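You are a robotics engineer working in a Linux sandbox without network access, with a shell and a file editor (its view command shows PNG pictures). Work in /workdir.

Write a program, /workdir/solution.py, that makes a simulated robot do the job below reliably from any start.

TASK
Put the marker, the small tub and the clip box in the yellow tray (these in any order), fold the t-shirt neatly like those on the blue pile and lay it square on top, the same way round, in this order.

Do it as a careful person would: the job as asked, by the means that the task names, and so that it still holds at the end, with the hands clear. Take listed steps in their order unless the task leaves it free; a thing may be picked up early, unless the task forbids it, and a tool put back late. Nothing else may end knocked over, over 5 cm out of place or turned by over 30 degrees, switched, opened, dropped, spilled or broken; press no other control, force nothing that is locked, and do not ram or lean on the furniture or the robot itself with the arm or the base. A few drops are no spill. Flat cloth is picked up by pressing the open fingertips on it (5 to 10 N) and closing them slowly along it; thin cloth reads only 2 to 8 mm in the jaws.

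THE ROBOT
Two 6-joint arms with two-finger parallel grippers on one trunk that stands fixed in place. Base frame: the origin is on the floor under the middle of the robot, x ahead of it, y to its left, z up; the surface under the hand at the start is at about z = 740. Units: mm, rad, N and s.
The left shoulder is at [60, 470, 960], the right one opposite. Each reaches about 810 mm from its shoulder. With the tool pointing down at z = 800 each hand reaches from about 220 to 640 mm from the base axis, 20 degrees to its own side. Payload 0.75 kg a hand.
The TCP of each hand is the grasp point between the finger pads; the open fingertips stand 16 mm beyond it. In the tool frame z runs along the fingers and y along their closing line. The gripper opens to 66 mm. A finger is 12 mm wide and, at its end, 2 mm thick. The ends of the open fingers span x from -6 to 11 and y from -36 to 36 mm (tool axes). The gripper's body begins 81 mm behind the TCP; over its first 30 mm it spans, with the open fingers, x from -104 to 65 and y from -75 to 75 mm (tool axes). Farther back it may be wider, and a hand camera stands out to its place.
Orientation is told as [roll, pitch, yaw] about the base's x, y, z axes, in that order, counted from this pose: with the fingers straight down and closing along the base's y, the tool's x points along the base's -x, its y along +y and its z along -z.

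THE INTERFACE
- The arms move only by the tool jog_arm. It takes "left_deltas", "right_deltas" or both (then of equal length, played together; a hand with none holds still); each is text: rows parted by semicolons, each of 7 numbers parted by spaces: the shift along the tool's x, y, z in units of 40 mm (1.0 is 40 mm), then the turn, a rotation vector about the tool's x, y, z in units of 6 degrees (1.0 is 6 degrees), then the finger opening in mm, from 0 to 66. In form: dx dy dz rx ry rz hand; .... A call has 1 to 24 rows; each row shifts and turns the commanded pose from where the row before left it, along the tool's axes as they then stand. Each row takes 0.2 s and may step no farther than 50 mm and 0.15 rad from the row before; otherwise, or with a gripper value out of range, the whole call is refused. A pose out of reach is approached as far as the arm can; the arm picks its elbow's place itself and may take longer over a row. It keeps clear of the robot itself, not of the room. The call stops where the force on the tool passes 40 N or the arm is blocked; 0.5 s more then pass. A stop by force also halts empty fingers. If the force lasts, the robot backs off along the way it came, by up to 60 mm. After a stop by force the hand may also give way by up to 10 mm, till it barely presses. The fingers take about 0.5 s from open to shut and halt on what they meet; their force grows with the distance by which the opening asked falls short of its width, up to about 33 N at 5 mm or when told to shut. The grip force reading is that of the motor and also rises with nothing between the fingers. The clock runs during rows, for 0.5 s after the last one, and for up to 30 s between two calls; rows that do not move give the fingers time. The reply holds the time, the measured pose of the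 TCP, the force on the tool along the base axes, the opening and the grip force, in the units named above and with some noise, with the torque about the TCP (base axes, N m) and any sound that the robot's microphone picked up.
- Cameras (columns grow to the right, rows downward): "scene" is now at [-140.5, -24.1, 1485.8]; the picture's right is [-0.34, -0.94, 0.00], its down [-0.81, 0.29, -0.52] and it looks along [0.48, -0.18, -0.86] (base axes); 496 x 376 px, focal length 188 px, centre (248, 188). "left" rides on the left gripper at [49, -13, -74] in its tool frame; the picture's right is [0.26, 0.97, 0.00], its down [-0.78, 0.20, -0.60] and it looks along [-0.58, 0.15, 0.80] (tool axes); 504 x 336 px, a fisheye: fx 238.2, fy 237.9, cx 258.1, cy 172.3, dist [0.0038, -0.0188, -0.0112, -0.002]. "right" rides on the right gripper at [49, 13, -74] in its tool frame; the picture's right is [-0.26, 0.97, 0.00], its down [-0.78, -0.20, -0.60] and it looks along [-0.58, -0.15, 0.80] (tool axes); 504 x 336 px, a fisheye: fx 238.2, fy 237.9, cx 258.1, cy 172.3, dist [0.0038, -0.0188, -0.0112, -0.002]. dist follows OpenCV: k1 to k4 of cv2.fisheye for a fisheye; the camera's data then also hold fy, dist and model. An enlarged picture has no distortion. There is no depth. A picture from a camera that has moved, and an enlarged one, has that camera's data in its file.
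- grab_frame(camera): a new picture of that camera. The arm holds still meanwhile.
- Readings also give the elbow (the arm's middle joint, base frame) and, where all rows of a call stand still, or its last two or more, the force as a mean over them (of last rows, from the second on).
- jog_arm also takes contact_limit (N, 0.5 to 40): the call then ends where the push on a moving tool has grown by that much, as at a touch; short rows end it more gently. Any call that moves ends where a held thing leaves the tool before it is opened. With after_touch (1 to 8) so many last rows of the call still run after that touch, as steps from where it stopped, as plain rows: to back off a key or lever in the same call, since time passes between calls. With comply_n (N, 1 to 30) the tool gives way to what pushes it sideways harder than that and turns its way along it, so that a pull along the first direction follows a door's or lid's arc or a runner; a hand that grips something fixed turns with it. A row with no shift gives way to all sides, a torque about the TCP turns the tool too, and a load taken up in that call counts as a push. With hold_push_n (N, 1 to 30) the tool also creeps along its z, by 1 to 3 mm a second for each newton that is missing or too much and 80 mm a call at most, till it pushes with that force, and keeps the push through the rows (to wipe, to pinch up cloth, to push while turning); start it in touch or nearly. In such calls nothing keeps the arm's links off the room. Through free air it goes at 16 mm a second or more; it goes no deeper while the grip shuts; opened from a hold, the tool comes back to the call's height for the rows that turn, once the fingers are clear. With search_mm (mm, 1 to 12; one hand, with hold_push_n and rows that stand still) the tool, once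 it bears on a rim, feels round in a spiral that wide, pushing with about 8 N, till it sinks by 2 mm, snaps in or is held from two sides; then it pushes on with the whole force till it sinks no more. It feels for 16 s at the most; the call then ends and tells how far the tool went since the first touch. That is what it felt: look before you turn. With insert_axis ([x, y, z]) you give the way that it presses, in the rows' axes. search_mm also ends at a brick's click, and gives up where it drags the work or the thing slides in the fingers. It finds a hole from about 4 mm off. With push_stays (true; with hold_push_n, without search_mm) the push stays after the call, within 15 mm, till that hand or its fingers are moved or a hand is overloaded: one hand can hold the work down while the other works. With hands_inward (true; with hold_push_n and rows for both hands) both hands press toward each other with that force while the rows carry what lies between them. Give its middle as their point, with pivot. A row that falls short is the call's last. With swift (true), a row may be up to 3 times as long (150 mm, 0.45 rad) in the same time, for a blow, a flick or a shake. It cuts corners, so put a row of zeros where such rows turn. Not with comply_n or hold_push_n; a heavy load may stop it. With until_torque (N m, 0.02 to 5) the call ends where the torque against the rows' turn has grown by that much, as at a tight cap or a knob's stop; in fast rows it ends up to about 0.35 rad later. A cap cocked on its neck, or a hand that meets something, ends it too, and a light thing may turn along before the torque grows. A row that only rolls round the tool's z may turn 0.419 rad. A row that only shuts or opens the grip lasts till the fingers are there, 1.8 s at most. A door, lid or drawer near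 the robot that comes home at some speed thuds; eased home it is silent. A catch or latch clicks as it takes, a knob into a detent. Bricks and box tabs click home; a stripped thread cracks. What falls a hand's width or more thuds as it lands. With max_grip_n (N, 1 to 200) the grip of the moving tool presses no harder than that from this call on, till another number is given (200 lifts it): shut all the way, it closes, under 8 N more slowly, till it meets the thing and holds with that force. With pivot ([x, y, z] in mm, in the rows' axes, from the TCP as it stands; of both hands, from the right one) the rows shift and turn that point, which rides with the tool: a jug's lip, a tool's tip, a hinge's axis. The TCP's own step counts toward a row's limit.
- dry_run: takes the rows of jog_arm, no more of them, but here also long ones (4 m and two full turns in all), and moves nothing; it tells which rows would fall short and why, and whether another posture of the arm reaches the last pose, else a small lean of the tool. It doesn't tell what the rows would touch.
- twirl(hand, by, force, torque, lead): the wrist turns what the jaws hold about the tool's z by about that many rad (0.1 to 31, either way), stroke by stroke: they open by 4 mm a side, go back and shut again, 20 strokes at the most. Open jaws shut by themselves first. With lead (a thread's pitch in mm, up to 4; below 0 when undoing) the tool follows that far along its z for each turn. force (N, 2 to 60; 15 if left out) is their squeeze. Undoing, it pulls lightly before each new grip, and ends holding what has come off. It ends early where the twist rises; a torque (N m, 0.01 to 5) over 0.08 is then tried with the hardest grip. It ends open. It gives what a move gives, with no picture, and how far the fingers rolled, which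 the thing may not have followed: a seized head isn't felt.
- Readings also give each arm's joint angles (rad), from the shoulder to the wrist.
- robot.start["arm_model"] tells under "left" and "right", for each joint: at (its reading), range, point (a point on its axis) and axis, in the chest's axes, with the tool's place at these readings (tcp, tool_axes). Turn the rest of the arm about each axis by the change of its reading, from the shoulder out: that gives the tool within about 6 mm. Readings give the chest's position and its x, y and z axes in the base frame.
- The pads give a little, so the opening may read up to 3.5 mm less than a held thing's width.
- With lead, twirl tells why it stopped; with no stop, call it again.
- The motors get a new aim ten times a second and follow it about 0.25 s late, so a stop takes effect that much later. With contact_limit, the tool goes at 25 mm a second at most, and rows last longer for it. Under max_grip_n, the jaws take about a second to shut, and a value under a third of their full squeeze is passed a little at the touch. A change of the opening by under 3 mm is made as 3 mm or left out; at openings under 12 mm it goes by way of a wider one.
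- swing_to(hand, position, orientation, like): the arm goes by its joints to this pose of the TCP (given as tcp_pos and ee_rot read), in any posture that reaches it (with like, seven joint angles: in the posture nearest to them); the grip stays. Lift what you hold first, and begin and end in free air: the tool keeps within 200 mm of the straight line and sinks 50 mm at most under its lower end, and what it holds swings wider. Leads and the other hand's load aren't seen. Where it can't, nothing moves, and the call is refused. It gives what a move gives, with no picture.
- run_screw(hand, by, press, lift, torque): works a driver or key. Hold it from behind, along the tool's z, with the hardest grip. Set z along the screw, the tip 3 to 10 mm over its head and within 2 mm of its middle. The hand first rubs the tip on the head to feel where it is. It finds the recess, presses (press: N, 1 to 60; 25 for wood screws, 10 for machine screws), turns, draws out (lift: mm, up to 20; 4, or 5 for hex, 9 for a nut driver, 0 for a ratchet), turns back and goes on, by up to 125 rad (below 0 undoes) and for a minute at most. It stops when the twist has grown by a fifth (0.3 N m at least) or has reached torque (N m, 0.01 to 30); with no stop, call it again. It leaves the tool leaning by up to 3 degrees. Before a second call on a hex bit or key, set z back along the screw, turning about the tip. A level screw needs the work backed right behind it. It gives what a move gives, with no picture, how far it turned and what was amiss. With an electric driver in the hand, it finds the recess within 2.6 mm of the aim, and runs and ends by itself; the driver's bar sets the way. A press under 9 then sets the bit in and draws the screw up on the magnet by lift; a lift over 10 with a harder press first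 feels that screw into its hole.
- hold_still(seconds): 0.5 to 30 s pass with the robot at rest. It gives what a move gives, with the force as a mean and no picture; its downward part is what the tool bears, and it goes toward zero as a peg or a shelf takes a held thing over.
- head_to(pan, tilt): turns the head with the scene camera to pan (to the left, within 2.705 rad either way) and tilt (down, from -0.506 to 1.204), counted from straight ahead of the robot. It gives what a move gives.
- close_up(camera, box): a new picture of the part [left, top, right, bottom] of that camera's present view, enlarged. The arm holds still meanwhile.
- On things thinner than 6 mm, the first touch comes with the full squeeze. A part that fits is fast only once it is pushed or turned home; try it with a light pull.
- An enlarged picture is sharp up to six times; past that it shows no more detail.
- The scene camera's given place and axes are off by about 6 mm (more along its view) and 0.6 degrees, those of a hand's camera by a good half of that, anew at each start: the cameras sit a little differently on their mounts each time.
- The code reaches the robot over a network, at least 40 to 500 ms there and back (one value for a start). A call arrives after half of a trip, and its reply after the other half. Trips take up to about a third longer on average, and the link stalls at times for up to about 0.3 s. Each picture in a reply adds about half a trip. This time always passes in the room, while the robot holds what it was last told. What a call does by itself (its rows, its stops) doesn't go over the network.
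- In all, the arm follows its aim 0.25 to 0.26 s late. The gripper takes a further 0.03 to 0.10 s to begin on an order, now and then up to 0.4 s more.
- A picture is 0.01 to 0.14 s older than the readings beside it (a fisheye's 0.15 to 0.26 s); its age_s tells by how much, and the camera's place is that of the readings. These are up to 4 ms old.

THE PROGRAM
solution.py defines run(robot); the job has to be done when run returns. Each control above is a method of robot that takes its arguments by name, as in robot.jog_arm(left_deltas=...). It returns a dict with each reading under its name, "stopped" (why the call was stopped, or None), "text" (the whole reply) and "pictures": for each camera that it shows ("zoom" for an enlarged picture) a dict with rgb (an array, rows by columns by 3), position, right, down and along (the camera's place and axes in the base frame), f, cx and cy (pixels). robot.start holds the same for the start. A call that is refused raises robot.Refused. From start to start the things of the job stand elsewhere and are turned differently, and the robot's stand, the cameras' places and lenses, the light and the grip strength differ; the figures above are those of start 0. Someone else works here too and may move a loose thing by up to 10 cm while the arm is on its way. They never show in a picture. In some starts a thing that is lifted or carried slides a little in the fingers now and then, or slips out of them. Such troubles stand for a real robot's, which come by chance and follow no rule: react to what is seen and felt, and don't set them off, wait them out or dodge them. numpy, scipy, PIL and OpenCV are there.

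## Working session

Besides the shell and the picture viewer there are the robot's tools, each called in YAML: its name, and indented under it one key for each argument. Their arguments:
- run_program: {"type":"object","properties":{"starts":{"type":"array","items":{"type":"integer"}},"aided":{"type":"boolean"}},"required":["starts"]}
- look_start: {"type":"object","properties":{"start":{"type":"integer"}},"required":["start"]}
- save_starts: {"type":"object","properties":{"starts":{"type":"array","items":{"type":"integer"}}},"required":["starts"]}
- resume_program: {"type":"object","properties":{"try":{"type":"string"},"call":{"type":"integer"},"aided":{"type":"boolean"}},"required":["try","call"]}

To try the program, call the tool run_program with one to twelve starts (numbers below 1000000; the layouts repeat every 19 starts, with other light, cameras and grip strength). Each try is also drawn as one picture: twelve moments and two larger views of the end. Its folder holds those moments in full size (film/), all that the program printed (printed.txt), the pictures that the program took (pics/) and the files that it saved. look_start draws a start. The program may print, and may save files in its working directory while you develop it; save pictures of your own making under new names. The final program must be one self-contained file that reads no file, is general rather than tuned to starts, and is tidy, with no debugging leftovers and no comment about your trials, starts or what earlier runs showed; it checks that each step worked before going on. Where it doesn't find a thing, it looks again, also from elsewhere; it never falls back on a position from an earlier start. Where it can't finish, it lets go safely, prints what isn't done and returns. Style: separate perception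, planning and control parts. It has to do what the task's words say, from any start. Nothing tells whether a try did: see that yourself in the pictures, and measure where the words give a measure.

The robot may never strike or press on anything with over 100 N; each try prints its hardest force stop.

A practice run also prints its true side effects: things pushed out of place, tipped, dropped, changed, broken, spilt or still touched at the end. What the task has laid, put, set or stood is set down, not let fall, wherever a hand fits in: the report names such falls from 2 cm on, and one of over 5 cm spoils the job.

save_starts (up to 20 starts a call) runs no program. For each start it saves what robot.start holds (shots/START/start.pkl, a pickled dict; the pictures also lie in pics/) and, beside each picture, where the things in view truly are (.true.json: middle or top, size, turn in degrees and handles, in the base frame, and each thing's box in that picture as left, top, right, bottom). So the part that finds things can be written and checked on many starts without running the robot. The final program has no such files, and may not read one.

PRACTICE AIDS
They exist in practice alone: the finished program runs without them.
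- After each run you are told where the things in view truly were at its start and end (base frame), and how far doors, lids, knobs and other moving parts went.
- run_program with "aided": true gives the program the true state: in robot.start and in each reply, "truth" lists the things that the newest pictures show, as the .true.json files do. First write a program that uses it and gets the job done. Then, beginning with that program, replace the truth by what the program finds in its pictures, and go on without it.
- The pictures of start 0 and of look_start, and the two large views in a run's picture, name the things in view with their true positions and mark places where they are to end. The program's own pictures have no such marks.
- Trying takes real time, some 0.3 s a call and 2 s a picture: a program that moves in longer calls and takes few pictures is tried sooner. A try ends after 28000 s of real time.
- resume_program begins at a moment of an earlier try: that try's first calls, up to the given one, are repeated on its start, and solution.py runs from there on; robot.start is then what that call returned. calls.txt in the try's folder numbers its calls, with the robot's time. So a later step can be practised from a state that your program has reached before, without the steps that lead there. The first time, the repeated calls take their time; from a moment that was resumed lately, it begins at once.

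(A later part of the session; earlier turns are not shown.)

```bash
cd /workdir && cat p/d_ctl.py
```

```text
# ---------------------------------------------------------------- control: the body

class Arm:
    """What one hand aims at, and the command that was last sent for it."""

    def __init__(self, hand):
        self.hand = hand
        self.tip, self.axes, self.yaw, self.tilt = None, None, 0.0, UPRIGHT
        self.opening = OPEN
        self.sent = None
        self.trim = (np.zeros(3), np.eye(3))


class Body:
    """Moves the hands to true places and takes pictures with true cameras."""

    ROW_TIME = 0.2
    HEAD = (-0.15, 0.85)

    def __init__(self, robot):
        self.robot, self.state = robot, robot.start
        self.calibration = Calibration()
        self.arms = {hand: Arm(hand) for hand in HANDS}
        self.scene = None
        for hand in HANDS:
            self.adopt(hand)

    # readings

    def reading(self, hand):
        axes = Rotation.from_euler('xyz', self.state[hand + '_ee_rot']).as_matrix() @ TOOL_DOWN
        return vec(*self.state[hand + '_tcp_pos']), axes

    def pose(self, hand):
        """The true fingertips and tool axes."""
        tcp, axes = self.reading(hand)
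        matrix, shift = self.calibration.tool_error(hand, tcp, axes)
        return matrix @ (tcp + TCP_TO_TIP * axes[:, 2]) + shift, matrix @ axes

    def tip(self, hand):
        return self.pose(hand)[0]

    def width(self, hand):
        return self.state[hand + '_gripper_width']

    # pictures

    def look(self, centre, radius):
        """An enlarged scene picture of the table round centre."""
        if self.scene is None:
            self.state = self.robot.head_to(pan=self.HEAD[0], tilt=self.HEAD[1])
            self.scene = Camera(self.robot.grab_frame(camera='scene')['pictures']['scene'])
        point = centre if len(centre) == 3 else at(centre)
        size = vec(*self.scene.rgb.shape[1::-1])
        half = np.minimum(self.scene.focal[0] * radius / self.scene.local(point)[2] * size / size[0], size / 2)
        middle = np.clip(self.scene.project(point), half, size - half)
        reply = self.robot.close_up(camera='scene', box=[int(v) for v in (*(middle - half), *(middle + half))])
        return Camera(reply['pictures']['zoom']).remounted(self.calibration.scene)

    def survey(self):
        return [self.look((560, y), 380) for y in (300, -100, -480, -780)]

    def look_from(self, hand):
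        camera = Camera(self.robot.grab_frame(camera=hand)['pictures'][hand]).remounted(self.calibration.mount[hand])
        return camera.carried(*self.calibration.tool_error(hand, *self.reading(hand)))

    # motion

    def command(self, hand, tip, axes):
        """The pose to send, so that the soft arm comes to rest with its fingertips at tip."""
        tcp = tip - TCP_TO_TIP * axes[:, 2]
        matrix, shift = self.calibration.tool_error(hand, tcp, axes)
        sag = 0.02 * max(norm(tcp[:2] - SHOULDER[hand][:2]) - 280, 0)
        trim = self.arms[hand].trim
        return matrix.T @ (tcp - shift) + vec(0, 0, sag) + trim[0], trim[1] @ matrix.T @ axes

    def adopt(self, hand, turned=True):
        """Takes the place where the hand has got to as its aim and its command."""
        arm = self.arms[hand]
        tcp, axes = self.reading(hand)
        arm.tip, true_axes = self.pose(hand)
        arm.sent = (tcp, axes if turned else arm.sent[1])
        arm.trim = (np.zeros(3), np.eye(3) if turned else arm.trim[1])
        if turned:
            arm.axes, (arm.yaw, arm.tilt) = true_axes, yaw_and_tilt(true_axes, arm.yaw)

    def send(self, rows, **options):
        """rows: for each hand a list of (tcp, axes, opening).  Tells whether all of them ran."""
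        for first in range(0, len(next(iter(rows.values()))), 24):
            texts, turning = {}, {}
            for hand, track in rows.items():
                arm, lines = self.arms[hand], []
                turning[hand] = norm(spin_of(arm.sent[1].T @ track[first:first + 24][-1][1])) > 2
                for tcp, axes, opening in track[first:first + 24]:
                    step = arm.sent[1].T @ (tcp - arm.sent[0]) / 40, spin_of(arm.sent[1].T @ axes) / 6
                    lines.append(' '.join(f'{v:.5f}' for v in (*step[0], *step[1], opening)))
                    arm.sent, arm.opening = (tcp, axes), opening
                texts[hand + '_deltas'] = ';'.join(lines)
            self.state = self.robot.jog_arm(**texts, **options)
            if self.state['stopped']:
                for hand in rows:
                    self.adopt(hand, turning[hand] or 'measured' in self.state['stopped'])
                return False
            short = [hand for hand in rows if f'{hand} hand out of reach' in self.state['text']]
            if 'hold_push_n' not in options and not self.resync(short):
                for hand in rows:
                    self.adopt(hand)
                return False
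        return True

    def move(self, paths, speed=240.0, opening=None, exact=False, **options):
        """paths: for each hand equally many way points (tip, yaw, tilt); yaw and tilt may be left out.
        Unless they are exact, the hands lean as the reach needs it."""
        swift = speed > 245 and not options
        longest, widest = (145.0, 25.0) if swift else (48.0, 8.3)
        rows = {hand: [] for hand in paths}
        for points in zip(*paths.values()):
            last = {hand: rows[hand][-1] if rows[hand] else self.arms[hand].sent for hand in paths}
            legs = {hand: self.leg(hand, last[hand], exact, *point) for hand, point in zip(paths, points)}
            count = int(np.ceil(max(leg[0] for leg in legs.values()) / (speed * self.ROW_TIME) + 1e-6))
            while True:
                tracks = {hand: [leg[1](k / count) for k in range(1, count + 1)] for hand, leg in legs.items()}
                excess = 0.0
                for hand, track in tracks.items():
                    poses = [last[hand]] + track
                    for a, b in zip(poses, poses[1:]):
                        excess = max(excess, norm(b[0] - a[0]) / longest, norm(spin_of(a[1].T @ b[1])) / widest)
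                if excess <= 1:
                    break
                if count > 200:
                    raise Failure('no smooth path for the hands')
                count = int(np.ceil(count * excess))
            for hand, track in tracks.items():
                rows[hand] += [(*pose, self.arms[hand].opening if opening is None else opening) for pose in track]
        return self.send(rows, **(dict(swift=True) if swift else options))

    def leg(self, hand, last, exact, tip, yaw=None, tilt=None):
        """Makes the way point the hand's aim; gives the way's length and the command along it."""
        arm = self.arms[hand]
        start = vec(*arm.tip, arm.yaw, *arm.tilt)
        end = vec(*tip, arm.yaw if yaw is None else yaw, *(arm.tilt if tilt is None else tilt))

        def pose(aim):
            return aim[:3], tool_axes(aim[3], aim[4:]) if exact else tool_pose(hand, aim[:3], aim[3], aim[4:])

        def along(part):
            tcp, axes = self.command(hand, *pose(start + (end - start) * part))
            return tcp + leftover[0] * (1 - part), spin(leftover[1] * (1 - part)) @ axes

        first = self.command(hand, *pose(start))
        leftover = last[0] - first[0], spin_of(last[1] @ first[1].T)
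        (arm.tip, arm.axes), arm.yaw, arm.tilt = pose(end), end[3], end[4:]
        return norm(end[:3] - start[:3]), along

    def shift(self, hands, by, **options):
        return self.move({hand: [(self.arms[hand].tip + by,)] for hand in hands}, **options)

    def settle(self, hands, within=3.0, tries=2):
        """Trims the commands until the hands stand where they aim."""
        for _ in range(tries):
            off = []
            for hand in hands:
                arm = self.arms[hand]
                tip, axes = self.pose(hand)
                turn = spin_of(arm.axes @ axes.T)
                if norm(arm.tip - tip) > within or norm(turn) > 0.5 * within:
                    arm.trim = (limited(arm.trim[0] + arm.tip - tip, 30),
                                spin(limited(spin_of(spin(turn) @ arm.trim[1]), 4)))
                    off.append(hand)
            if not off:
                return
            self.shift(off, np.zeros(3))

    def resync(self, hands, posture=None):
        """Sends the pose anew as a whole, since pressing or falling short leaves the robot's own command unknown.
        Tells whether the robot took it."""
        taken = True
        for hand in hands:
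            tcp, axes = self.arms[hand].sent
            orientation = Rotation.from_matrix(axes @ TOOL_DOWN).as_euler('xyz')
            try:
                self.state = self.robot.swing_to(hand=hand, position=tcp.tolist(), orientation=orientation.tolist(),
                                                 like=posture or self.state[hand + '_joint angles'])
            except self.robot.Refused:
                self.adopt(hand)
                taken = False
        return taken

    def swing(self, hand, tip, yaw):
        """Goes by the joints, into the posture with the elbow up and the forearm unrolled."""
        arm = self.arms[hand]
        arm.tip, arm.yaw, arm.tilt, arm.trim = tip, yaw, UPRIGHT, (np.zeros(3), np.eye(3))
        arm.axes = tool_pose(hand, tip, yaw)
        arm.sent = self.command(hand, tip, arm.axes)
        self.resync([hand], [float(-SIDE[hand] * np.radians(azimuth(hand, tip))), 0.0, 0.0, 1.4, 0.0, 1.6, 0.0])

    def fingers(self, hands, openings, **options):
        """Rows that stand still, one for each opening."""
        done = self.send({hand: [(*self.arms[hand].sent, float(w)) for w in openings] for hand in hands}, **options)
        if done and 'hold_push_n' in options:
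            for hand in hands:
                self.adopt(hand, turned=False)
        return done

    def down(self, hands):
        """Straight down, in the tools' axes."""
        return unit(sum(self.arms[hand].axes.T @ vec(0, 0, -1) for hand in hands)).tolist()

    def drag(self, starts, ends, height, opening):
        """Presses the fingertips on what lies at that height at the starts, and draws it to the ends."""
        hands = list(starts)
        self.move({hand: [hold.above(height + 130)] for hand, hold in starts.items()}, speed=500, opening=opening)
        self.move({hand: [hold.above(height + 26)] for hand, hold in starts.items()})
        self.settle(hands)
        self.move({hand: [hold.above(height - 1)] for hand, hold in starts.items()}, speed=100)
        self.fingers(hands, [opening] * 4, hold_push_n=8, insert_axis=self.down(hands))
        if all(abs(self.tip(hand)[2] - TABLE - height) < 14 for hand in hands):
            self.move({hand: [(at(hold.xy, self.arms[hand].tip[2] - TABLE), hold.yaw)] for hand, hold in ends.items()},
                      speed=120, hold_push_n=8, insert_axis=self.down(hands))
        for hand in hands:
            self.adopt(hand, turned=False)
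        self.shift(hands, vec(0, 0, 120))
        self.resync(hands)

    # hands out of the way, calibration

    def park(self, aside=()):
        """Takes the hands out of the camera's way; those named go beside the trunk."""
        rests = {hand: (vec(130, 720 * SIDE[hand], 1070), 50 * SIDE[hand]) if hand in aside
                 else (vec(340, 480 * SIDE[hand], 980), 0) for hand in HANDS}
        away = {hand: [(*rest, UPRIGHT)] for hand, rest in rests.items() if norm(self.tip(hand) - rest[0]) > 40}
        if away:
            self.move(away, speed=600)
        for hand in away:
            if norm(self.tip(hand) - rests[hand][0]) > 60:
                self.swing(hand, *rests[hand])

    def calibrate(self):
        """Looks at the table with all three cameras; the stands are (x, y, z, yaw, lean) of the left hand."""
        stands = [(350, 400, 985, 0, 0), (550, 300, 985, 50, 0), (550, 300, 985, -70, 0), (570, 170, 985, -35, 25),
                  (330, 150, 985, -30, 0), (450, 300, 940, 0, -20), (650, 400, 965, 0, 20)]
        for hand in HANDS:
            self.swing(hand, vec(130, 720 * SIDE[hand], 1070), 50 * SIDE[hand])
        views, shots = self.survey(), []
        for lower in (0, 40):
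            for x, y, z, yaw, lean in stands:
                tips = {hand: vec(x, y * SIDE[hand], z - lower) for hand in HANDS}
                self.move({hand: [(tip, yaw * SIDE[hand], lean * toward(azimuth(hand, tip)))] for hand, tip in tips.items()}, speed=400)
                self.fingers(HANDS, [OPEN] * 2)
                shots += [(hand, *self.reading(hand), self.look_from(hand)) for hand in HANDS]
            if self.calibration.solve(views, shots):
                return self.park()
        raise Failure('the cameras do not agree on where the table is')
```

```bash
cd /workdir && cat p/e_steps.py
```

```text
# ---------------------------------------------------------------- control: the tray and the small things

class Tidying:
    """Fills the tray, and slides it out of the shirt's way and back."""

    def __init__(self, body):
        self.body = body
        self.home = None

    def find(self, kind, near=(520, 180), radius=450):
        """Looks with the scene camera, then with the hands out of its way, then with the left hand's camera."""
        body = self.body
        frame = locate(kind, body.look(near, radius))
        if frame:
            return frame
        body.shift([LEFT], vec(0, 0, max(TABLE + 150 - body.tip(LEFT)[2], 0)))
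        body.park(aside=[LEFT])
        for xy in ((480, 200), (700, 380), (650, -50)):
            frame = frame or locate(kind, body.look(xy, 400))
        for xy in ((420, 250), (600, 300), (600, 100), (420, 50)):
            if not frame:
                body.move({LEFT: [(at(xy, 260), -30, UPRIGHT)]}, speed=400)
                frame = locate(kind, body.look_from(LEFT))
        if not frame:
            raise Failure(f'the {kind.name} is not to be seen')
        return frame

    def hover(self, item, frame, others):
        """Follows the thing from above until it has lain still for two looks; gives the grasp."""
        body, still = self.body, 0
        grasp = plan_grasp(item, frame, others)
        body.move({LEFT: [grasp.above(160)]}, speed=500, opening=item.opening)
        for _ in range(8):
            body.move({LEFT: [grasp.above(80)]})
            body.settle([LEFT], within=4)
            seen = locate(item.kind, body.look_from(LEFT)) or self.find(item.kind)
            still = still + 1 if seen.near(frame, 4 if still else 10, 180 if item.kind is TUB else 8, 180) else 0
            if not still:
                grasp = plan_grasp(item, seen, others)
            else:
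                grasp = replace(grasp, xy=grasp.xy + seen.origin - frame.origin)
            frame = seen
            if still == 2:
                break
        return grasp

    def holds(self, item):
        return abs(self.body.width(LEFT) - item.width) < 7

    def put_in(self, item, frame, others):
        """One try; whether it worked shows at the next look."""
        body = self.body
        grasp = self.hover(item, frame, others)
        if body.move({LEFT: [grasp.above(55), grasp.above(item.height)]}, speed=100):
            body.fingers([LEFT], [0], max_grip_n=15)
        height = body.tip(LEFT)[2] - TABLE
        if self.holds(item) and body.move({LEFT: [grasp.above(height + 80)]}, speed=150):
            goal = grasp
            with suppress(Failure):
                goal = plan_set_down(item, grasp, self.find(TRAY))
            if self.holds(item) and body.move({LEFT: [goal.above(height + 75)]}, speed=200) and self.holds(item):
                body.move({LEFT: [goal.above(height + 40)]})
                body.settle([LEFT])
                body.move({LEFT: [goal.above(height + TRAY_FLOOR - 2)]}, speed=60)
        self.release()

    def release(self):
        body = self.body
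        body.fingers([LEFT], [min(body.width(LEFT) + 14, OPEN)] * 2)
        arm = body.arms[LEFT]
        body.move({LEFT: [(arm.tip - 25 * arm.axes[:, 2],), (at(arm.tip - 25 * arm.axes[:, 2], 140),)]})
        body.park()

    def fill(self):
        for rounds_left in range(7, -1, -1):
            camera = self.body.look((520, 180), 450)
            places = {kind: locate(kind, camera) or self.find(kind) for kind in (TRAY, TUB, BOX, MARKER)}
            outside = [item for item in ITEMS if not lies_in(places[TRAY], item.kind, places[item.kind])]
            if not outside:
                return
            if rounds_left:
                frame = places.pop(outside[0].kind)
                self.put_in(outside[0], frame, places.items())
        raise Failure(f'the {outside[0].kind.name} could not be put in the tray')

    def slide(self, goal):
        """Takes the tray by its left wall and slides it to the goal."""
        body = self.body
        for tries_left in range(4, -1, -1):
            tray = self.find(TRAY, self.find(TRAY).origin, 250)
            if tray.near(goal, 12, 5, 180):
                return
            if not tries_left:
                raise Failure('the tray does not go to its place')
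            yaw = wrap(tray.angle - 45, 180) + 45
            handle = Frame(tray.origin, yaw).place(TRAY_HANDLE)
            body.move({LEFT: [(at(handle, 130), yaw, UPRIGHT)]}, speed=400, opening=30)
            body.move({LEFT: [(at(handle, 60),)]})
            body.settle([LEFT])
            if body.move({LEFT: [(at(handle, 12),)]}, speed=100):
                body.fingers([LEFT], [0], max_grip_n=200)
                if 1 < body.width(LEFT) < 7:
                    body.move({LEFT: [(at(goal.place(TRAY_HANDLE), 14), goal.angle)]}, speed=120)
                    body.settle([LEFT], within=5, tries=1)
            self.release()

    def clear_away(self):
        self.home = self.find(TRAY)
        self.slide(TRAY_ASIDE)

    def put_back(self):
        if not self.home:
            return
        way = np.linspace(TRAY_ASIDE.origin, self.home.origin, 30)
        if is_blue(TABLE_MAP.view([self.body.look((520, 180), 450)]))[tuple(TABLE_MAP.cell(way).T[::-1].astype(int))].sum() > 2:
            raise Failure('the t-shirt lies in its way')
        self.slide(self.home)


# ---------------------------------------------------------------- control: the pile

class Pile:
    """Keeps track of the pile by the print on top of it, draws it between the hands and pushes it back."""

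    def __init__(self, body):
        self.body = body
        self.home = self.frame = None
        self.print_height, self.from_print = PILE_HEIGHT - 5, ((0, PILE_LENGTH / 2), 0.0)

    def prints(self, cameras):
        return find_prints(TABLE_MAP, TABLE_MAP.view(cameras, TABLE + self.print_height))

    def candidates(self, cameras):
        frames = [frame.moved(*self.from_print) for frame in self.prints(cameras)]
        return [frame for frame in frames if abs(wrap(frame.angle)) < 60]

    def find(self, near=None):
        """The pile's frame, with its origin in the middle."""
        body = self.body
        body.park(aside=[RIGHT] if near is None or near[1] < -400 else [])
        found = [] if near is None else self.candidates([body.look(near, 320)])
        if not found:
            body.park(aside=HANDS)
            found = self.candidates(body.survey())
        if not found:
            raise Failure('the pile is not to be seen')
        self.frame = min(found, key=lambda frame: frame.origin[1])
        self.home = self.home or self.frame
        return self.frame

    def covered_by(self, shirt, height):
        """From now on the pile is known by the print of the shirt that lies on it."""
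        self.print_height, self.from_print = height, (shirt.local(self.frame.origin), self.frame.angle - shirt.angle)

    def footprint(self, margin):
        return np.all(abs(self.frame.local(TABLE_MAP.xy)) < vec(PILE_HALF, PILE_LENGTH / 2) + margin, -1)

    def fetch(self):
        self.find(self.frame.origin)
        for tries in range(5):
            if self.frame.near(PILE_BETWEEN, *((15, 4) if tries < 2 else (25, 8))):
                return
            if tries < 4:
                both = self.frame.near(PILE_BETWEEN, 70, 45)
                grips = {LEFT: (90, 110), RIGHT: (-60, -70)} if both else {RIGHT: (106, 45)}
                self.body.drag(*plan_drawing(self.frame, PILE_BETWEEN, grips), PILE_HEIGHT, 20 if both else OPEN)
                self.find(PILE_BETWEEN.origin)
        raise Failure('the pile does not come between the hands')

    def push(self, hand, path):
        body = self.body

        def pose(frame, back, height):
            return at(frame.place((back, 0)), height), frame.angle - 90, -28 * frame.axes[0]

        body.move({hand: [pose(path[0], 50, 180)]}, speed=500, opening=OPEN)
        body.move({hand: [pose(path[0], 42, 45)]})
        body.settle([hand], within=4)
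        if body.move({hand: [pose(path[0], 40, 12)]}, speed=100):
            body.settle([hand], tries=1)
            body.move({hand: [pose(frame, 0, 13) for frame in path]}, speed=110)
        arm = body.arms[hand]
        body.move({hand: [(arm.tip + vec(*path[-1].axes[0] * 30, 8),), (arm.tip + vec(*path[-1].axes[0] * 45, 180),)]})

    def put_back(self):
        if not self.home:
            return
        self.find(self.frame.origin)
        for _ in range(6):
            left_of_home = self.home.local(self.frame.origin)[0]
            if left_of_home < 12:
                break
            hand = LEFT if self.frame.origin[1] > -215 else RIGHT
            path, end = plan_push(self.frame, self.home, self.frame.origin[1] + 270 if hand == LEFT else 1000)
            self.push(hand, path)
            self.find(end.origin)
        if not self.frame.near(self.home, 40, 22):
            raise Failure('the pile is not back in its place')


# ---------------------------------------------------------------- control: the shirt

class Folding:
    """Shakes the shirt out, folds it across and lays it on the pile."""

    def __init__(self, body, pile):
        self.body, self.pile = body, pile

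    def see(self, height, angle=None):
        """The cloth, and the shirt's frame if it lies face up and smooth with its collar toward about that angle."""
        body = self.body
        body.park()
        rgb = TABLE_MAP.view([body.look((500, y), 420) for y in (-300, 250)], TABLE + height)
        cloth = Cloth(TABLE_MAP, rgb, self.pile.footprint(25))
        for rough in find_prints(TABLE_MAP, rgb) if angle else []:
            if abs(wrap(rough.angle - angle)) < 35:
                shirt, share = cloth.fit(NECK, Frame(rough.origin, angle + wrap(rough.angle - angle)))
                if share > 0.5:
                    return cloth, shirt
        return cloth, None

    def pinch(self, holds, enough, onward=None, clear=28, opening=56):
        """Pinches the cloth up at the holds.  A hand that gets less than enough between its fingers tries again,
        by onward farther on.  Gives the holds as they were taken."""
        body, holds, hands = self.body, dict(holds), list(holds)
        push = 10
        body.move({hand: [hold.above(110)] for hand, hold in holds.items()}, speed=500, opening=opening)
        for tries_left in (2, 1, 0):
            body.move({hand: [holds[hand].above(clear)] for hand in hands}, opening=opening)
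            body.settle(hands)
            body.move({hand: [holds[hand].above(2)] for hand in hands}, speed=100)
            pressing = dict(hold_push_n=push, insert_axis=body.down(hands))
            for _ in range(3):
                before = {hand: body.tip(hand)[2] for hand in hands}
                body.fingers(hands, [opening] * 3, **pressing)
                if all(body.state[hand + '_force'][2] > 0.6 * push or before[hand] - body.tip(hand)[2] < 1.5 for hand in hands):
                    break
            body.fingers(hands, [0, 0], max_grip_n=200, **pressing)
            hands = [hand for hand in hands if body.width(hand) < enough[hand]]
            if not hands or not tries_left:
                break
            opening, push = max(opening, 62), 12
            body.fingers(hands, [opening] * 2)
            body.shift(hands, vec(0, 0, clear), speed=80)
            body.resync(hands)
            for hand in hands:
                holds[hand] = replace(holds[hand], xy=holds[hand].xy + (onward or {}).get(hand, 0))
        body.shift(HANDS, vec(0, 0, LIFT), speed=80)
        body.resync(HANDS)
        self.check_hold()
        return holds

    def check_hold(self):
        if min(self.body.width(hand) for hand in HANDS) < 1.2:
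            raise Mishap('the t-shirt is not in both hands')

    def carry(self, paths, speed, exact=True):
        done = self.body.move(paths, speed=speed, exact=exact)
        self.check_hold()
        if not done:
            raise Mishap('the hands were stopped with the t-shirt')

    def let_go(self, opening, away=(0, 0)):
        body = self.body
        body.fingers(HANDS, [opening] * 2)
        body.move({hand: [(body.arms[hand].tip + vec(*away, 50),), (body.arms[hand].tip + vec(*away, 70) * 2,)] for hand in HANDS},
                  speed=200)

    def put_down(self):
        """Lays whatever the hands still hold on the table."""
        body = self.body
        for hand in HANDS:
            if body.width(hand) < 1.2:
                body.fingers([hand], [40])
                body.shift([hand], vec(0, 0, max(TABLE + 200 - body.tip(hand)[2], 0)))
        holding = [hand for hand in HANDS if body.arms[hand].opening == 0]
        if holding:
            middle = np.mean([body.tip(hand) for hand in holding], 0)
            body.shift(holding, vec(np.clip(middle[0], 450, 520) - middle[0], 0, 0))
            floor = 90 if self.pile.frame and self.pile.frame.origin[1] > -450 else 40
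            body.shift(holding, vec(0, 0, TABLE + floor - min(body.tip(hand)[2] for hand in holding)), speed=150)
            body.fingers(holding, [40] * 2)
            body.shift(holding, vec(0, 0, 140))

    def shake_out(self):
        holds = self.pinch(plan_shaking_holds(self.see(4)[0]), {LEFT: 1.5, RIGHT: 1.5}, clear=35)
        for paths, speed in zip(plan_shaking(holds), (400, 240, 240)):
            self.carry(paths, speed, exact=False)
        self.let_go(40, (-8, 0))

    def smooth(self):
        """Draws the wrinkles out of the open shirt; gives its frame and the line of its hem."""
        for tries_left in (2, 1, 0):
            cloth, shirt = self.see(4, 100)
            if not shirt:
                break
            hem = cloth.lower_edge(shirt)
            shorter_side = min(SMOOTHING_LINES, key=hem)
            lack = SHIRT_LENGTH - hem(shorter_side)
            if -25 < lack < (SMOOTH if tries_left else 70):
                return shirt, hem
            if not tries_left or not 0 < lack < 130:
                break
            self.body.drag(*plan_smoothing(shirt, hem, shorter_side), 4, 50)
        raise Mishap('the t-shirt does not lie open and smooth')

    def fold_across(self, shirt, hem):
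        turn, draw = plan_cross_fold(self.pinch(plan_cross_holds(shirt, hem), {LEFT: 2.8, RIGHT: 2.8}))
        self.carry(turn, 220)
        self.body.fingers(HANDS, [0] * 2)
        self.carry(draw, 170)
        self.let_go(22)
        self.see_folded()

    def see_folded(self):
        """The frame of the cross-folded shirt and its length."""
        cloth, shirt = self.see(12, 180)
        if shirt:
            fold = cloth.lower_edge(shirt)(0)
            if abs(fold - PILE_LENGTH) < 50:
                return shirt, fold
        raise Mishap('the t-shirt is not folded across')

    def lay_on_pile(self):
        body, pile = self.body, self.pile
        shirt, fold = self.see_folded()
        holds = self.pinch(plan_side_holds(shirt, fold), {LEFT: 2.6, RIGHT: 5.0}, {RIGHT: 18 * shirt.axes[1]})
        turn, lay = plan_laying(shirt, fold, holds, pile.frame)
        self.carry(turn, 200)
        body.fingers(HANDS, [0] * 3)
        self.carry(lay, 155)
        self.let_go(22, 10 * pile.frame.axes[0])
        body.park()
        height = PILE_HEIGHT + 20
        rgb = TABLE_MAP.view([body.look(at(pile.frame.origin, height), 320)], TABLE + height)
        for laid in find_prints(TABLE_MAP, rgb):
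            pile.covered_by(laid, height)
            if pile.frame.near(laid.moved((0, PILE_LENGTH / 2)), 30, 10):
                return
        raise Failure('the t-shirt does not lie square on the pile')

    def run(self):
        for tries_left in (2, 1, 0):
            try:
                self.shake_out()
                self.fold_across(*self.smooth())
                break
            except Mishap:
                if not tries_left:
                    raise
                self.put_down()
        self.pile.fetch()
        self.lay_on_pile()


# ---------------------------------------------------------------- control: the job

def run(robot):
    body = Body(robot)
    tidying, pile = Tidying(body), Pile(body)
    folding = Folding(body, pile)

    def attempt(what, *steps):
        try:
            for step in steps:
                step()
            return True
        except (Failure, robot.Refused) as trouble:
            print(f'Not done: {what} ({trouble}).')
            with suppress(Failure, robot.Refused):
                folding.put_down()
                body.park()
            return False

    if attempt('the three things are not all in the tray, and the t-shirt is not folded', body.calibrate, tidying.fill):
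        attempt('the t-shirt is not folded neatly on the pile', pile.find, tidying.clear_away, folding.run)
        attempt('the pile is not where it stood', pile.put_back)
        attempt('the filled tray is not where it stood', tidying.put_back, tidying.fill)
```

```bash
cd /workdir && cat p/x_dbg.py p/x_var.py p/x_probe.py mk.sh tmp/sum.sh tmp/fin.py meas.py tmp/ed.py ms.py; ls; ls runs 2>/dev/null | tail -3
```

```text
import time, pickle, os
IDS={0: [354.1, 222.8, 1072.1, 329.2, -130.4, 1048.8], 1: [305.0, 737.0, 983.3, 329.9, -128.7, 998.6], 2: [450.2, 300.6, 998.9, 283.9, -59.3, 1045.0], 3: [367.2, 200.7, 1031.5, 277.9, -83.5, 1074.4], 4: [417.5, 282.0, 1011.6, 330.4, -127.6, 1036.7], 5: [369.7, 194.3, 1008.8, 335.3, -113.4, 996.2], 6: [356.6, 218.8, 1002.2, 281.6, -70.2, 1080.9], 7: [385.3, 249.2, 1050.6, 282.7, -64.9, 1040.4], 8: [260.1, 128.5, 1080.5, 341.7, -92.0, 995.2], 9: [378.4, 177.3, 1003.9, 341.7, -93.5, 1040.7], 10: [356.9, 217.4, 1002.0, 279.7, -76.4, 1082.1], 11: [301.1, 187.9, 1089.4, 337.8, -105.3, 1031.4], 12: [359.2, 214.0, 1019.8, 341.0, -95.0, 1002.4], 13: [307.2, 177.3, 1090.3, 282.4, -65.7, 1086.2], 14: [358.5, 216.1, 993.2, 344.2, -82.5, 996.6], 15: [362.2, 208.7, 1004.9, 335.0, -114.7, 1001.7], 16: [406.9, 212.5, 993.4, 343.2, -87.0, 1009.6], 17: [354.7, 221.9, 1019.4, 278.6, -80.2, 1084.8], 18: [300.9, 744.0, 1068.7, 333.3, -119.1, 985.3]}
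import builtins
_LOG=open('log.txt','w'); _T0=time.time(); _N=[0]
np.set_printoptions(precision=1,suppress=True,linewidth=200)
def log(*a): builtins.print(*a,file=_LOG,flush=True)
def start_id(robot):
    v=np.array(robot.start['left_tcp_pos']+robot.start['right_tcp_pos'])
    return min(IDS,key=lambda i:np.linalg.norm(v-IDS[i]))
_send=Body.send
def _logged(s,rows,**o):
    ok=_send(s,rows,**o); r=s.state
    ex=[l for l in r['text'].split('\n') if 'reach' in l or 'sound' in l or 'heard' in l]
    log(f"  #{s.robot.n} t={r['t']:.1f} r={time.time()-_T0:.0f} n={len(next(iter(rows.values())))}",{k:v for k,v in o.items()},*[f"{h[0].upper()}{s.tip(h).round()} e{(s.tip(h)-s.arms[h].tip).round()} a{spin_of(s.pose(h)[1]@s.arms[h].axes.T).round()} F{np.round(r[h+'_force'])} w{s.width(h)}" for h in rows],r['stopped'] or '',*ex)
    return ok
Body.send=_logged
class Spy:
    def __init__(s,r): s.r=r; s.truth=r.start.get('truth'); s.n=0
    def __getattr__(s,k):
        f=getattr(s.r,k)
        if k in('start','Refused'): return f
        def g(**kw):
            s.n+=1; o=f(**kw)
            if k in('grab_frame','close_up'): s.truth=o.get('truth')
            return o
        return g
_init=Body.__init__
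Body.__init__=lambda s,r:_init(s,Spy(r))
def truth(b,name,key='centre'):
    for t in b.robot.truth or []:
        if t['name']==name and key in t: return t
def save(name,obj):
    _N[0]+=1; fn=f'm{_N[0]:02d}_{name}'
    if isinstance(obj,np.ndarray): cv2.imwrite(fn+'.png',obj[:,:,::-1])
    else: pickle.dump(obj,open(fn+'.pkl','wb'))
def note(b,name):
    log('##',name,'call',b.robot.n,'t',b.state['t'],'real',round(time.time()-_T0))
def show(x):
    if isinstance(x,Frame): return f'F({x.origin[0]:.0f},{x.origin[1]:.0f};{x.angle:.1f})'
    if isinstance(x,(tuple,list)): return '('+', '.join(map(show,x))+')'
    if isinstance(x,dict): return '{'+', '.join(f'{k}:{show(v)}' for k,v in x.items())+'}'
    if isinstance(x,(Kind,)): return x.name
    if isinstance(x,Item): return x.kind.name
    if isinstance(x,float): return f'{x:.1f}'
    if isinstance(x,np.poly1d): return 'hem'+str(x(vec(-180,0,190)).round())
    if isinstance(x,Hold): return f'H({x.xy[0]:.0f},{x.xy[1]:.0f};{x.yaw:.0f};{x.tilt.round()})'
    return str(x)[:90]
def trace(cls,name,after=None,args=True):
    f=getattr(cls,name)
    def g(s,*a,**k):
        b=getattr(s,'body',s); note(b,f'{cls.__name__}.{name} '+(show(a) if args else ''))
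        try: o=f(s,*a,**k)
        except Exception as e:
            log('!!',cls.__name__,name,repr(e)); raise
        log('=>',name,show(o))
        if after: after(s,b,o,*a)
        return o
    setattr(cls,name,g)
_look=Body.look; LOOKS=[]
def _keep(s,c,r):
    cam=_look(s,c,r); LOOKS.append(dict(cam=cam.__dict__,truth=s.robot.truth)); return cam
Body.look=_keep
def piles(b):
    P=sorted([t for t in b.robot.truth or [] if t['name'].startswith('folded')],key=lambda t:-t['centre'][2])
    log('PILE',[(t['centre'],t['yaw']+90) for t in P])
def _seen(s,b,o,*a):
    save('see',LOOKS[-2:]); 
    if DRAW: save('top',WIDE.view([as_cam(l) for l in LOOKS[-2:]],TABLE+a[0]))
def as_cam(l):
    c=object.__new__(Camera); c.__dict__.update(l['cam']); return c
WIDE=Map((170,940),(-640,560),1.5); DRAW=True
def _piled(s,b,o,*a): piles(b); save('pile',LOOKS[-1])
trace(Body,'calibrate',lambda s,b,o:save('cal',(b.calibration.scene,b.calibration.arm,b.calibration.mount)))
for n in 'find hover fill slide'.split(): trace(Tidying,n)
trace(Tidying,'put_in',args=False)
trace(Pile,'find',_piled); trace(Body,'drag')
for n in 'push put_back'.split(): trace(Pile,n)
trace(Folding,'see',_seen)
for n in 'pinch shake_out smooth fold_across see_folded put_down lay_on_pile'.split(): trace(Folding,n)
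_covered=Pile.covered_by
def _cov(s,shirt,h):
    save('final',LOOKS[-1]); log('LAID',show(shirt),'print in pile frame',s.frame.local(shirt.origin)+vec(0,186),round(shirt.angle-s.frame.angle,1)); _covered(s,shirt,h)
Pile.covered_by=_cov
_run=run
def run(robot):
    if 'variant' in globals(): variant(start_id(robot))
    _run(robot); log('END',round(time.time()-_T0))
V={}
def variant(st):
    V.update(high=st%2,opening=(56,64)[st//2%2]); log('VARIANT',st,V)
def plan_laying(shirt, fold, holds, pile):
    middle = np.mean([hold.xy for hold in holds.values()], 0)
    level, turn = shirt.local(middle)[1] - fold / 2 - 16, (pile.angle - shirt.angle) % 360
    def over_pile(*places): return [(pile.place((u, level)), turn, PILE_HEIGHT + height) for u, height in places]
    if V['high']: first=[(middle + (0, 30), 10, 250), ((425, 110), 50, 470), ((380, 55), 100, 500), ((395, 25), 140, 520)]+over_pile((100, 500))
    else: first=[(middle + (0, 30), 10, 250), ((430, 100), 50, 430), ((380, 40), 100, 445), ((400, 20), 140, 470)]+over_pile((110, 470))
    return carrying(holds, first, over_pile((-50, 330), (-185, 305),(-165, 245), (-135, 180), (-70, 130), (15, 85), (90, 52), (121, 32)), stretch=1.02)
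_pinch=Folding.pinch
def pinch(s,holds,enough,onward=None,**k):
    if onward: k['opening']=V['opening']
    return _pinch(s,holds,enough,onward,**k)
Folding.pinch=pinch
_carry=Folding.carry
def carry(s,paths,speed,**k):
    _carry(s,paths,speed,**k)
    if speed==200:
        b=s.body; b.look(at(np.mean([b.tip(x) for x in HANDS],0),230),380); save('phang',LOOKS[-1]['cam']['rgb'])
Folding.carry=carry

def dry(body,paths,tag):
    n=len(paths[LEFT])
    texts={}
    for hand,path in paths.items():
        last=body.arms[hand].sent; lines=[]
        for tip,yaw,tilt in path:
            tcp,axes=body.command(hand,tip,tool_axes(yaw,tilt))
            st=last[1].T@(tcp-last[0])/40, spin_of(last[1].T@axes)/6
            lines.append(' '.join(f'{v:.5f}' for v in (*st[0],*st[1],56))); last=(tcp,axes)
        texts[hand+'_deltas']=';'.join(lines)
    try: r=body.robot.dry_run(**texts); print(tag,'::',r['text'][:700].replace('\n',' '))
    except body.robot.Refused as e: print(tag,'refused',e)
def run(robot):
    body=Body(robot)
    for hand in HANDS: body.swing(hand, vec(130, 720 * SIDE[hand], 1070), 50 * SIDE[hand])
    body.park()
    sh=Frame((212,225),182); h=plan_side_holds(sh,375)
    body.move({hand:[hold.above(200)] for hand,hold in h.items()},speed=400,opening=56)
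    print(body.state['text'])
    for ll,lr in ((15,15),(25,15),(25,25),(28,0),(15,25)):
        for hl,hr in ((2,2),(2,55),(55,2),(110,110)):
            L=level_hold(LEFT,vec(545,110),-178,ll)
            P={LEFT:[L.above(hl)]*20,RIGHT:[(at((275+6*k,60 if lr==0 else 100),hr),10,lr*toward(10)) for k in range(20)]}
            dry(body,P,f'lean {ll} {L.tilt.round()} {lr} h {hl} {hr} (gap 270-6k)')
    turn,lay=plan_laying(sh,375,h,PILE_BETWEEN)
    for shrink in (0,15,30,45):
        def sq(p,a,b):
            return {LEFT:p[LEFT][a:b],RIGHT:[(r[0]+shrink*unit(l[0]-r[0]),r[1],r[2]) for l,r in zip(p[LEFT],p[RIGHT])][a:b]}
        dry(body,sq(turn,0,24),f'turn shrink {shrink}')
    body.move({k:v[3:] for k,v in turn.items()},exact=True); print(body.state['text'])
    for shrink in (0,15,30,45):
        dry(body,sq(lay,0,24),f'lay shrink {shrink}')
#!/bin/bash
cd /workdir/p; cat "$@" > ../solution.py; python3 -c "import ast;ast.parse(open('../solution.py').read())"
#!/bin/bash
for d in $(ls -d runs/$1_start* | sort -V); do echo "== $d"; grep "VARIANT\|^!!\|=> smooth\|=> see_folded\|=> pinch\|## Body.drag\|LAID\|stopped\|reach" $d/log.txt | sed "s/'insert_axis': \[[^]]*\]//; s/ a\[[^]]*\]//g; s/(the readings.*//; s/out of reach, approached as far as the arm can//" | uniq | cut -c1-${2:-200}; done
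import sys; sys.path.insert(0,'.')
from meas import *
# fin.py RUN [starts]
run=sys.argv[1]
ds=sorted(glob.glob(f'runs/{run}*'),key=lambda d:int(re.findall(r'start(\d+)',d)[0]))
if len(sys.argv)>2: ds=[d for d in ds if re.findall(r'start(\d+)',d)[0] in sys.argv[2].split(',')]
ims=[];lab=[]
for d in ds:
    s=re.findall(r'start(\d+)',d)[0]
    f=glob.glob(d+'/m*_final.pkl')
    if not f: continue
    c,T=cam(f[-1]); P=[t for t in T if t['name'].startswith('folded')]
    t=[t for t in T if t['name']=='work t-shirt'][0]
    if P:
        p=max(P,key=lambda t:t['centre'][2])
        if p['centre'][2]<760: print('only bottom')
    else:
        last=[x for x in sorted(glob.glob(d+'/m*_pile.pkl')) if x<f[-1]][-1]
        p=max([t for t in cam(last)[1] if t['name'].startswith('folded')],key=lambda t:t['centre'][2])
    fr=Frame(p['centre'][:2],p['yaw']+90); fr=Frame(fr.place((0,-186)),fr.angle)
    print(s,'top',t['top_z']-779,'corners',fr.local(t['corners']).round().tolist(),'own',fr.local(t['own_corners']).round().tolist())
    ims.append(box(framed(c,fr,792))); lab.append(s)
print(t)
cv2.imwrite('tmp/b.png',sheet(ims,4,lab))
import sys,glob,pickle,cv2,re,numpy as np
from viz import sheet
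g={'__name__':'builtins'}
for f in 'a_base b_see b1_things b2_cloth'.split(): exec(open(f'p/{f}.py').read(),g)
globals().update(g)
def cam(f):
    d=pickle.load(open(f,'rb')); c=object.__new__(Camera); c.__dict__.update(d['cam']); return c,d['truth']
def framed(c,fr,z,U=(230,-230),V=(-70,440),s=1.):
    uv=np.stack(np.meshgrid(np.arange(U[0],U[1],-s),np.arange(V[0],V[1],s)),-1)
    xy=fr.place(uv); px=c.project(np.dstack([xy,np.full(xy.shape[:2],z)])).astype(np.float32)-.5
    return cv2.remap(c.rgb,px,None,cv2.INTER_CUBIC)[:,:,::-1].copy()
def box(im,U=(230,-230),V=(-70,440),s=1.):
    o=im.copy()
    for d,col in ((0,(0,255,0)),(25,(0,0,255)),(-25,(0,0,255))):
        cv2.rectangle(o,(int((U[0]-143-d)/s),int((-d-V[0])/s)),(int((U[0]+143+d)/s),int((372+d-V[0])/s)),col,1)
    return cv2.addWeighted(o,.6,im,.4,0)
from viz import load
def zooms(d):
    cal=pickle.load(open(glob.glob(d+'/m01_cal.pkl')[0],'rb'))
    ts=[float(l.split()[1]) for l in open(d+'/calls.txt') if 'close_up' in l]
    fs=sorted(glob.glob(d+'/pics/*zoom.png'))
    assert len(ts)==len(fs),(len(ts),len(fs))
    return [(t,(lambda f=f:Camera(load(f)).remounted(cal[0]))) for t,f in zip(ts,fs)]
def sub(f,a,b):
    s=open(f).read(); assert s.count(a)==1,(f,a,s.count(a)); open(f,'w').write(s.replace(a,b))
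def between(f,a,b,new):
    s=open(f).read(); assert s.count(a)==1,(f,a); i=s.index(a); j=s.index(b,i) if b else len(s); open(f,'w').write(s[:i]+new+s[j:])
A='p/a_base.py'; S='p/b_see.py'; B1='p/b1_things.py'; B='p/b2_cloth.py'; P='p/c_plan.py'; C1='p/c1_things.py'; C='p/c2_shirt.py'; D='p/d_ctl.py'; E='p/e_steps.py'; X='p/x_dbg.py'
import sys,glob,cv2,re,numpy as np
from viz import sheet
# ms.py RUN pattern[,pattern] cols [out] [starts]
ds=sorted(glob.glob(f'runs/{sys.argv[1]}*'),key=lambda d:int(re.findall(r'start(\d+)',d)[0]))
if len(sys.argv)>5: ds=[d for d in ds if re.findall(r'start(\d+)',d)[0] in sys.argv[5].split(',')]
cols=int(sys.argv[3]); ims=[];lab=[]
for d in ds:
    fs=sorted(f for p in sys.argv[2].split(',') for f in glob.glob(f'{d}/**/m??_*{p}*.png',recursive=True))
    for f in fs:
        im=cv2.imread(f)
        if 'top_' in f and im.shape[:2]==(514,720):
            o=im.copy()
            for x in range(200,940,100): r=int((940-x)/1.5); cv2.line(o,(0,r),(720,r),(0,0,255),1); cv2.putText(im,str(x),(0,r-2),0,.5,(0,0,255),1)
            for y in range(-600,440,100): r=int((440-y)/1.5); cv2.line(o,(r,0),(r,514),(0,0,255),1); cv2.putText(im,str(y),(r+2,14),0,.5,(0,0,255),1)
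            im=cv2.addWeighted(o,.2,im,.8,0)
        s=1500/cols/im.shape[1]; ims.append(cv2.resize(im,None,fx=s,fy=s,interpolation=cv2.INTER_AREA if s<1 else cv2.INTER_CUBIC)); lab.append(re.findall(r'start(\d+)',d)[0]+' '+f.split('/')[-1][1:-4])
cv2.imwrite(sys.argv[4] if len(sys.argv)>4 else 'tmp/a.png',sheet(ims,cols,lab))
big.py
cal0.py
cal1.py
cal2.py
cal3.py
cal4.py
cal5.py
cal6.py
fake.py
meas.py
mk.sh
mkres.py
mock.py
ms.py
multi.py
old
p
pics
pics.py
pz.py
runs
sag.py
shots
solution.py
src
start0
tcl.py
tmp
viz.py
024_start28
024_start29
024_start30
```

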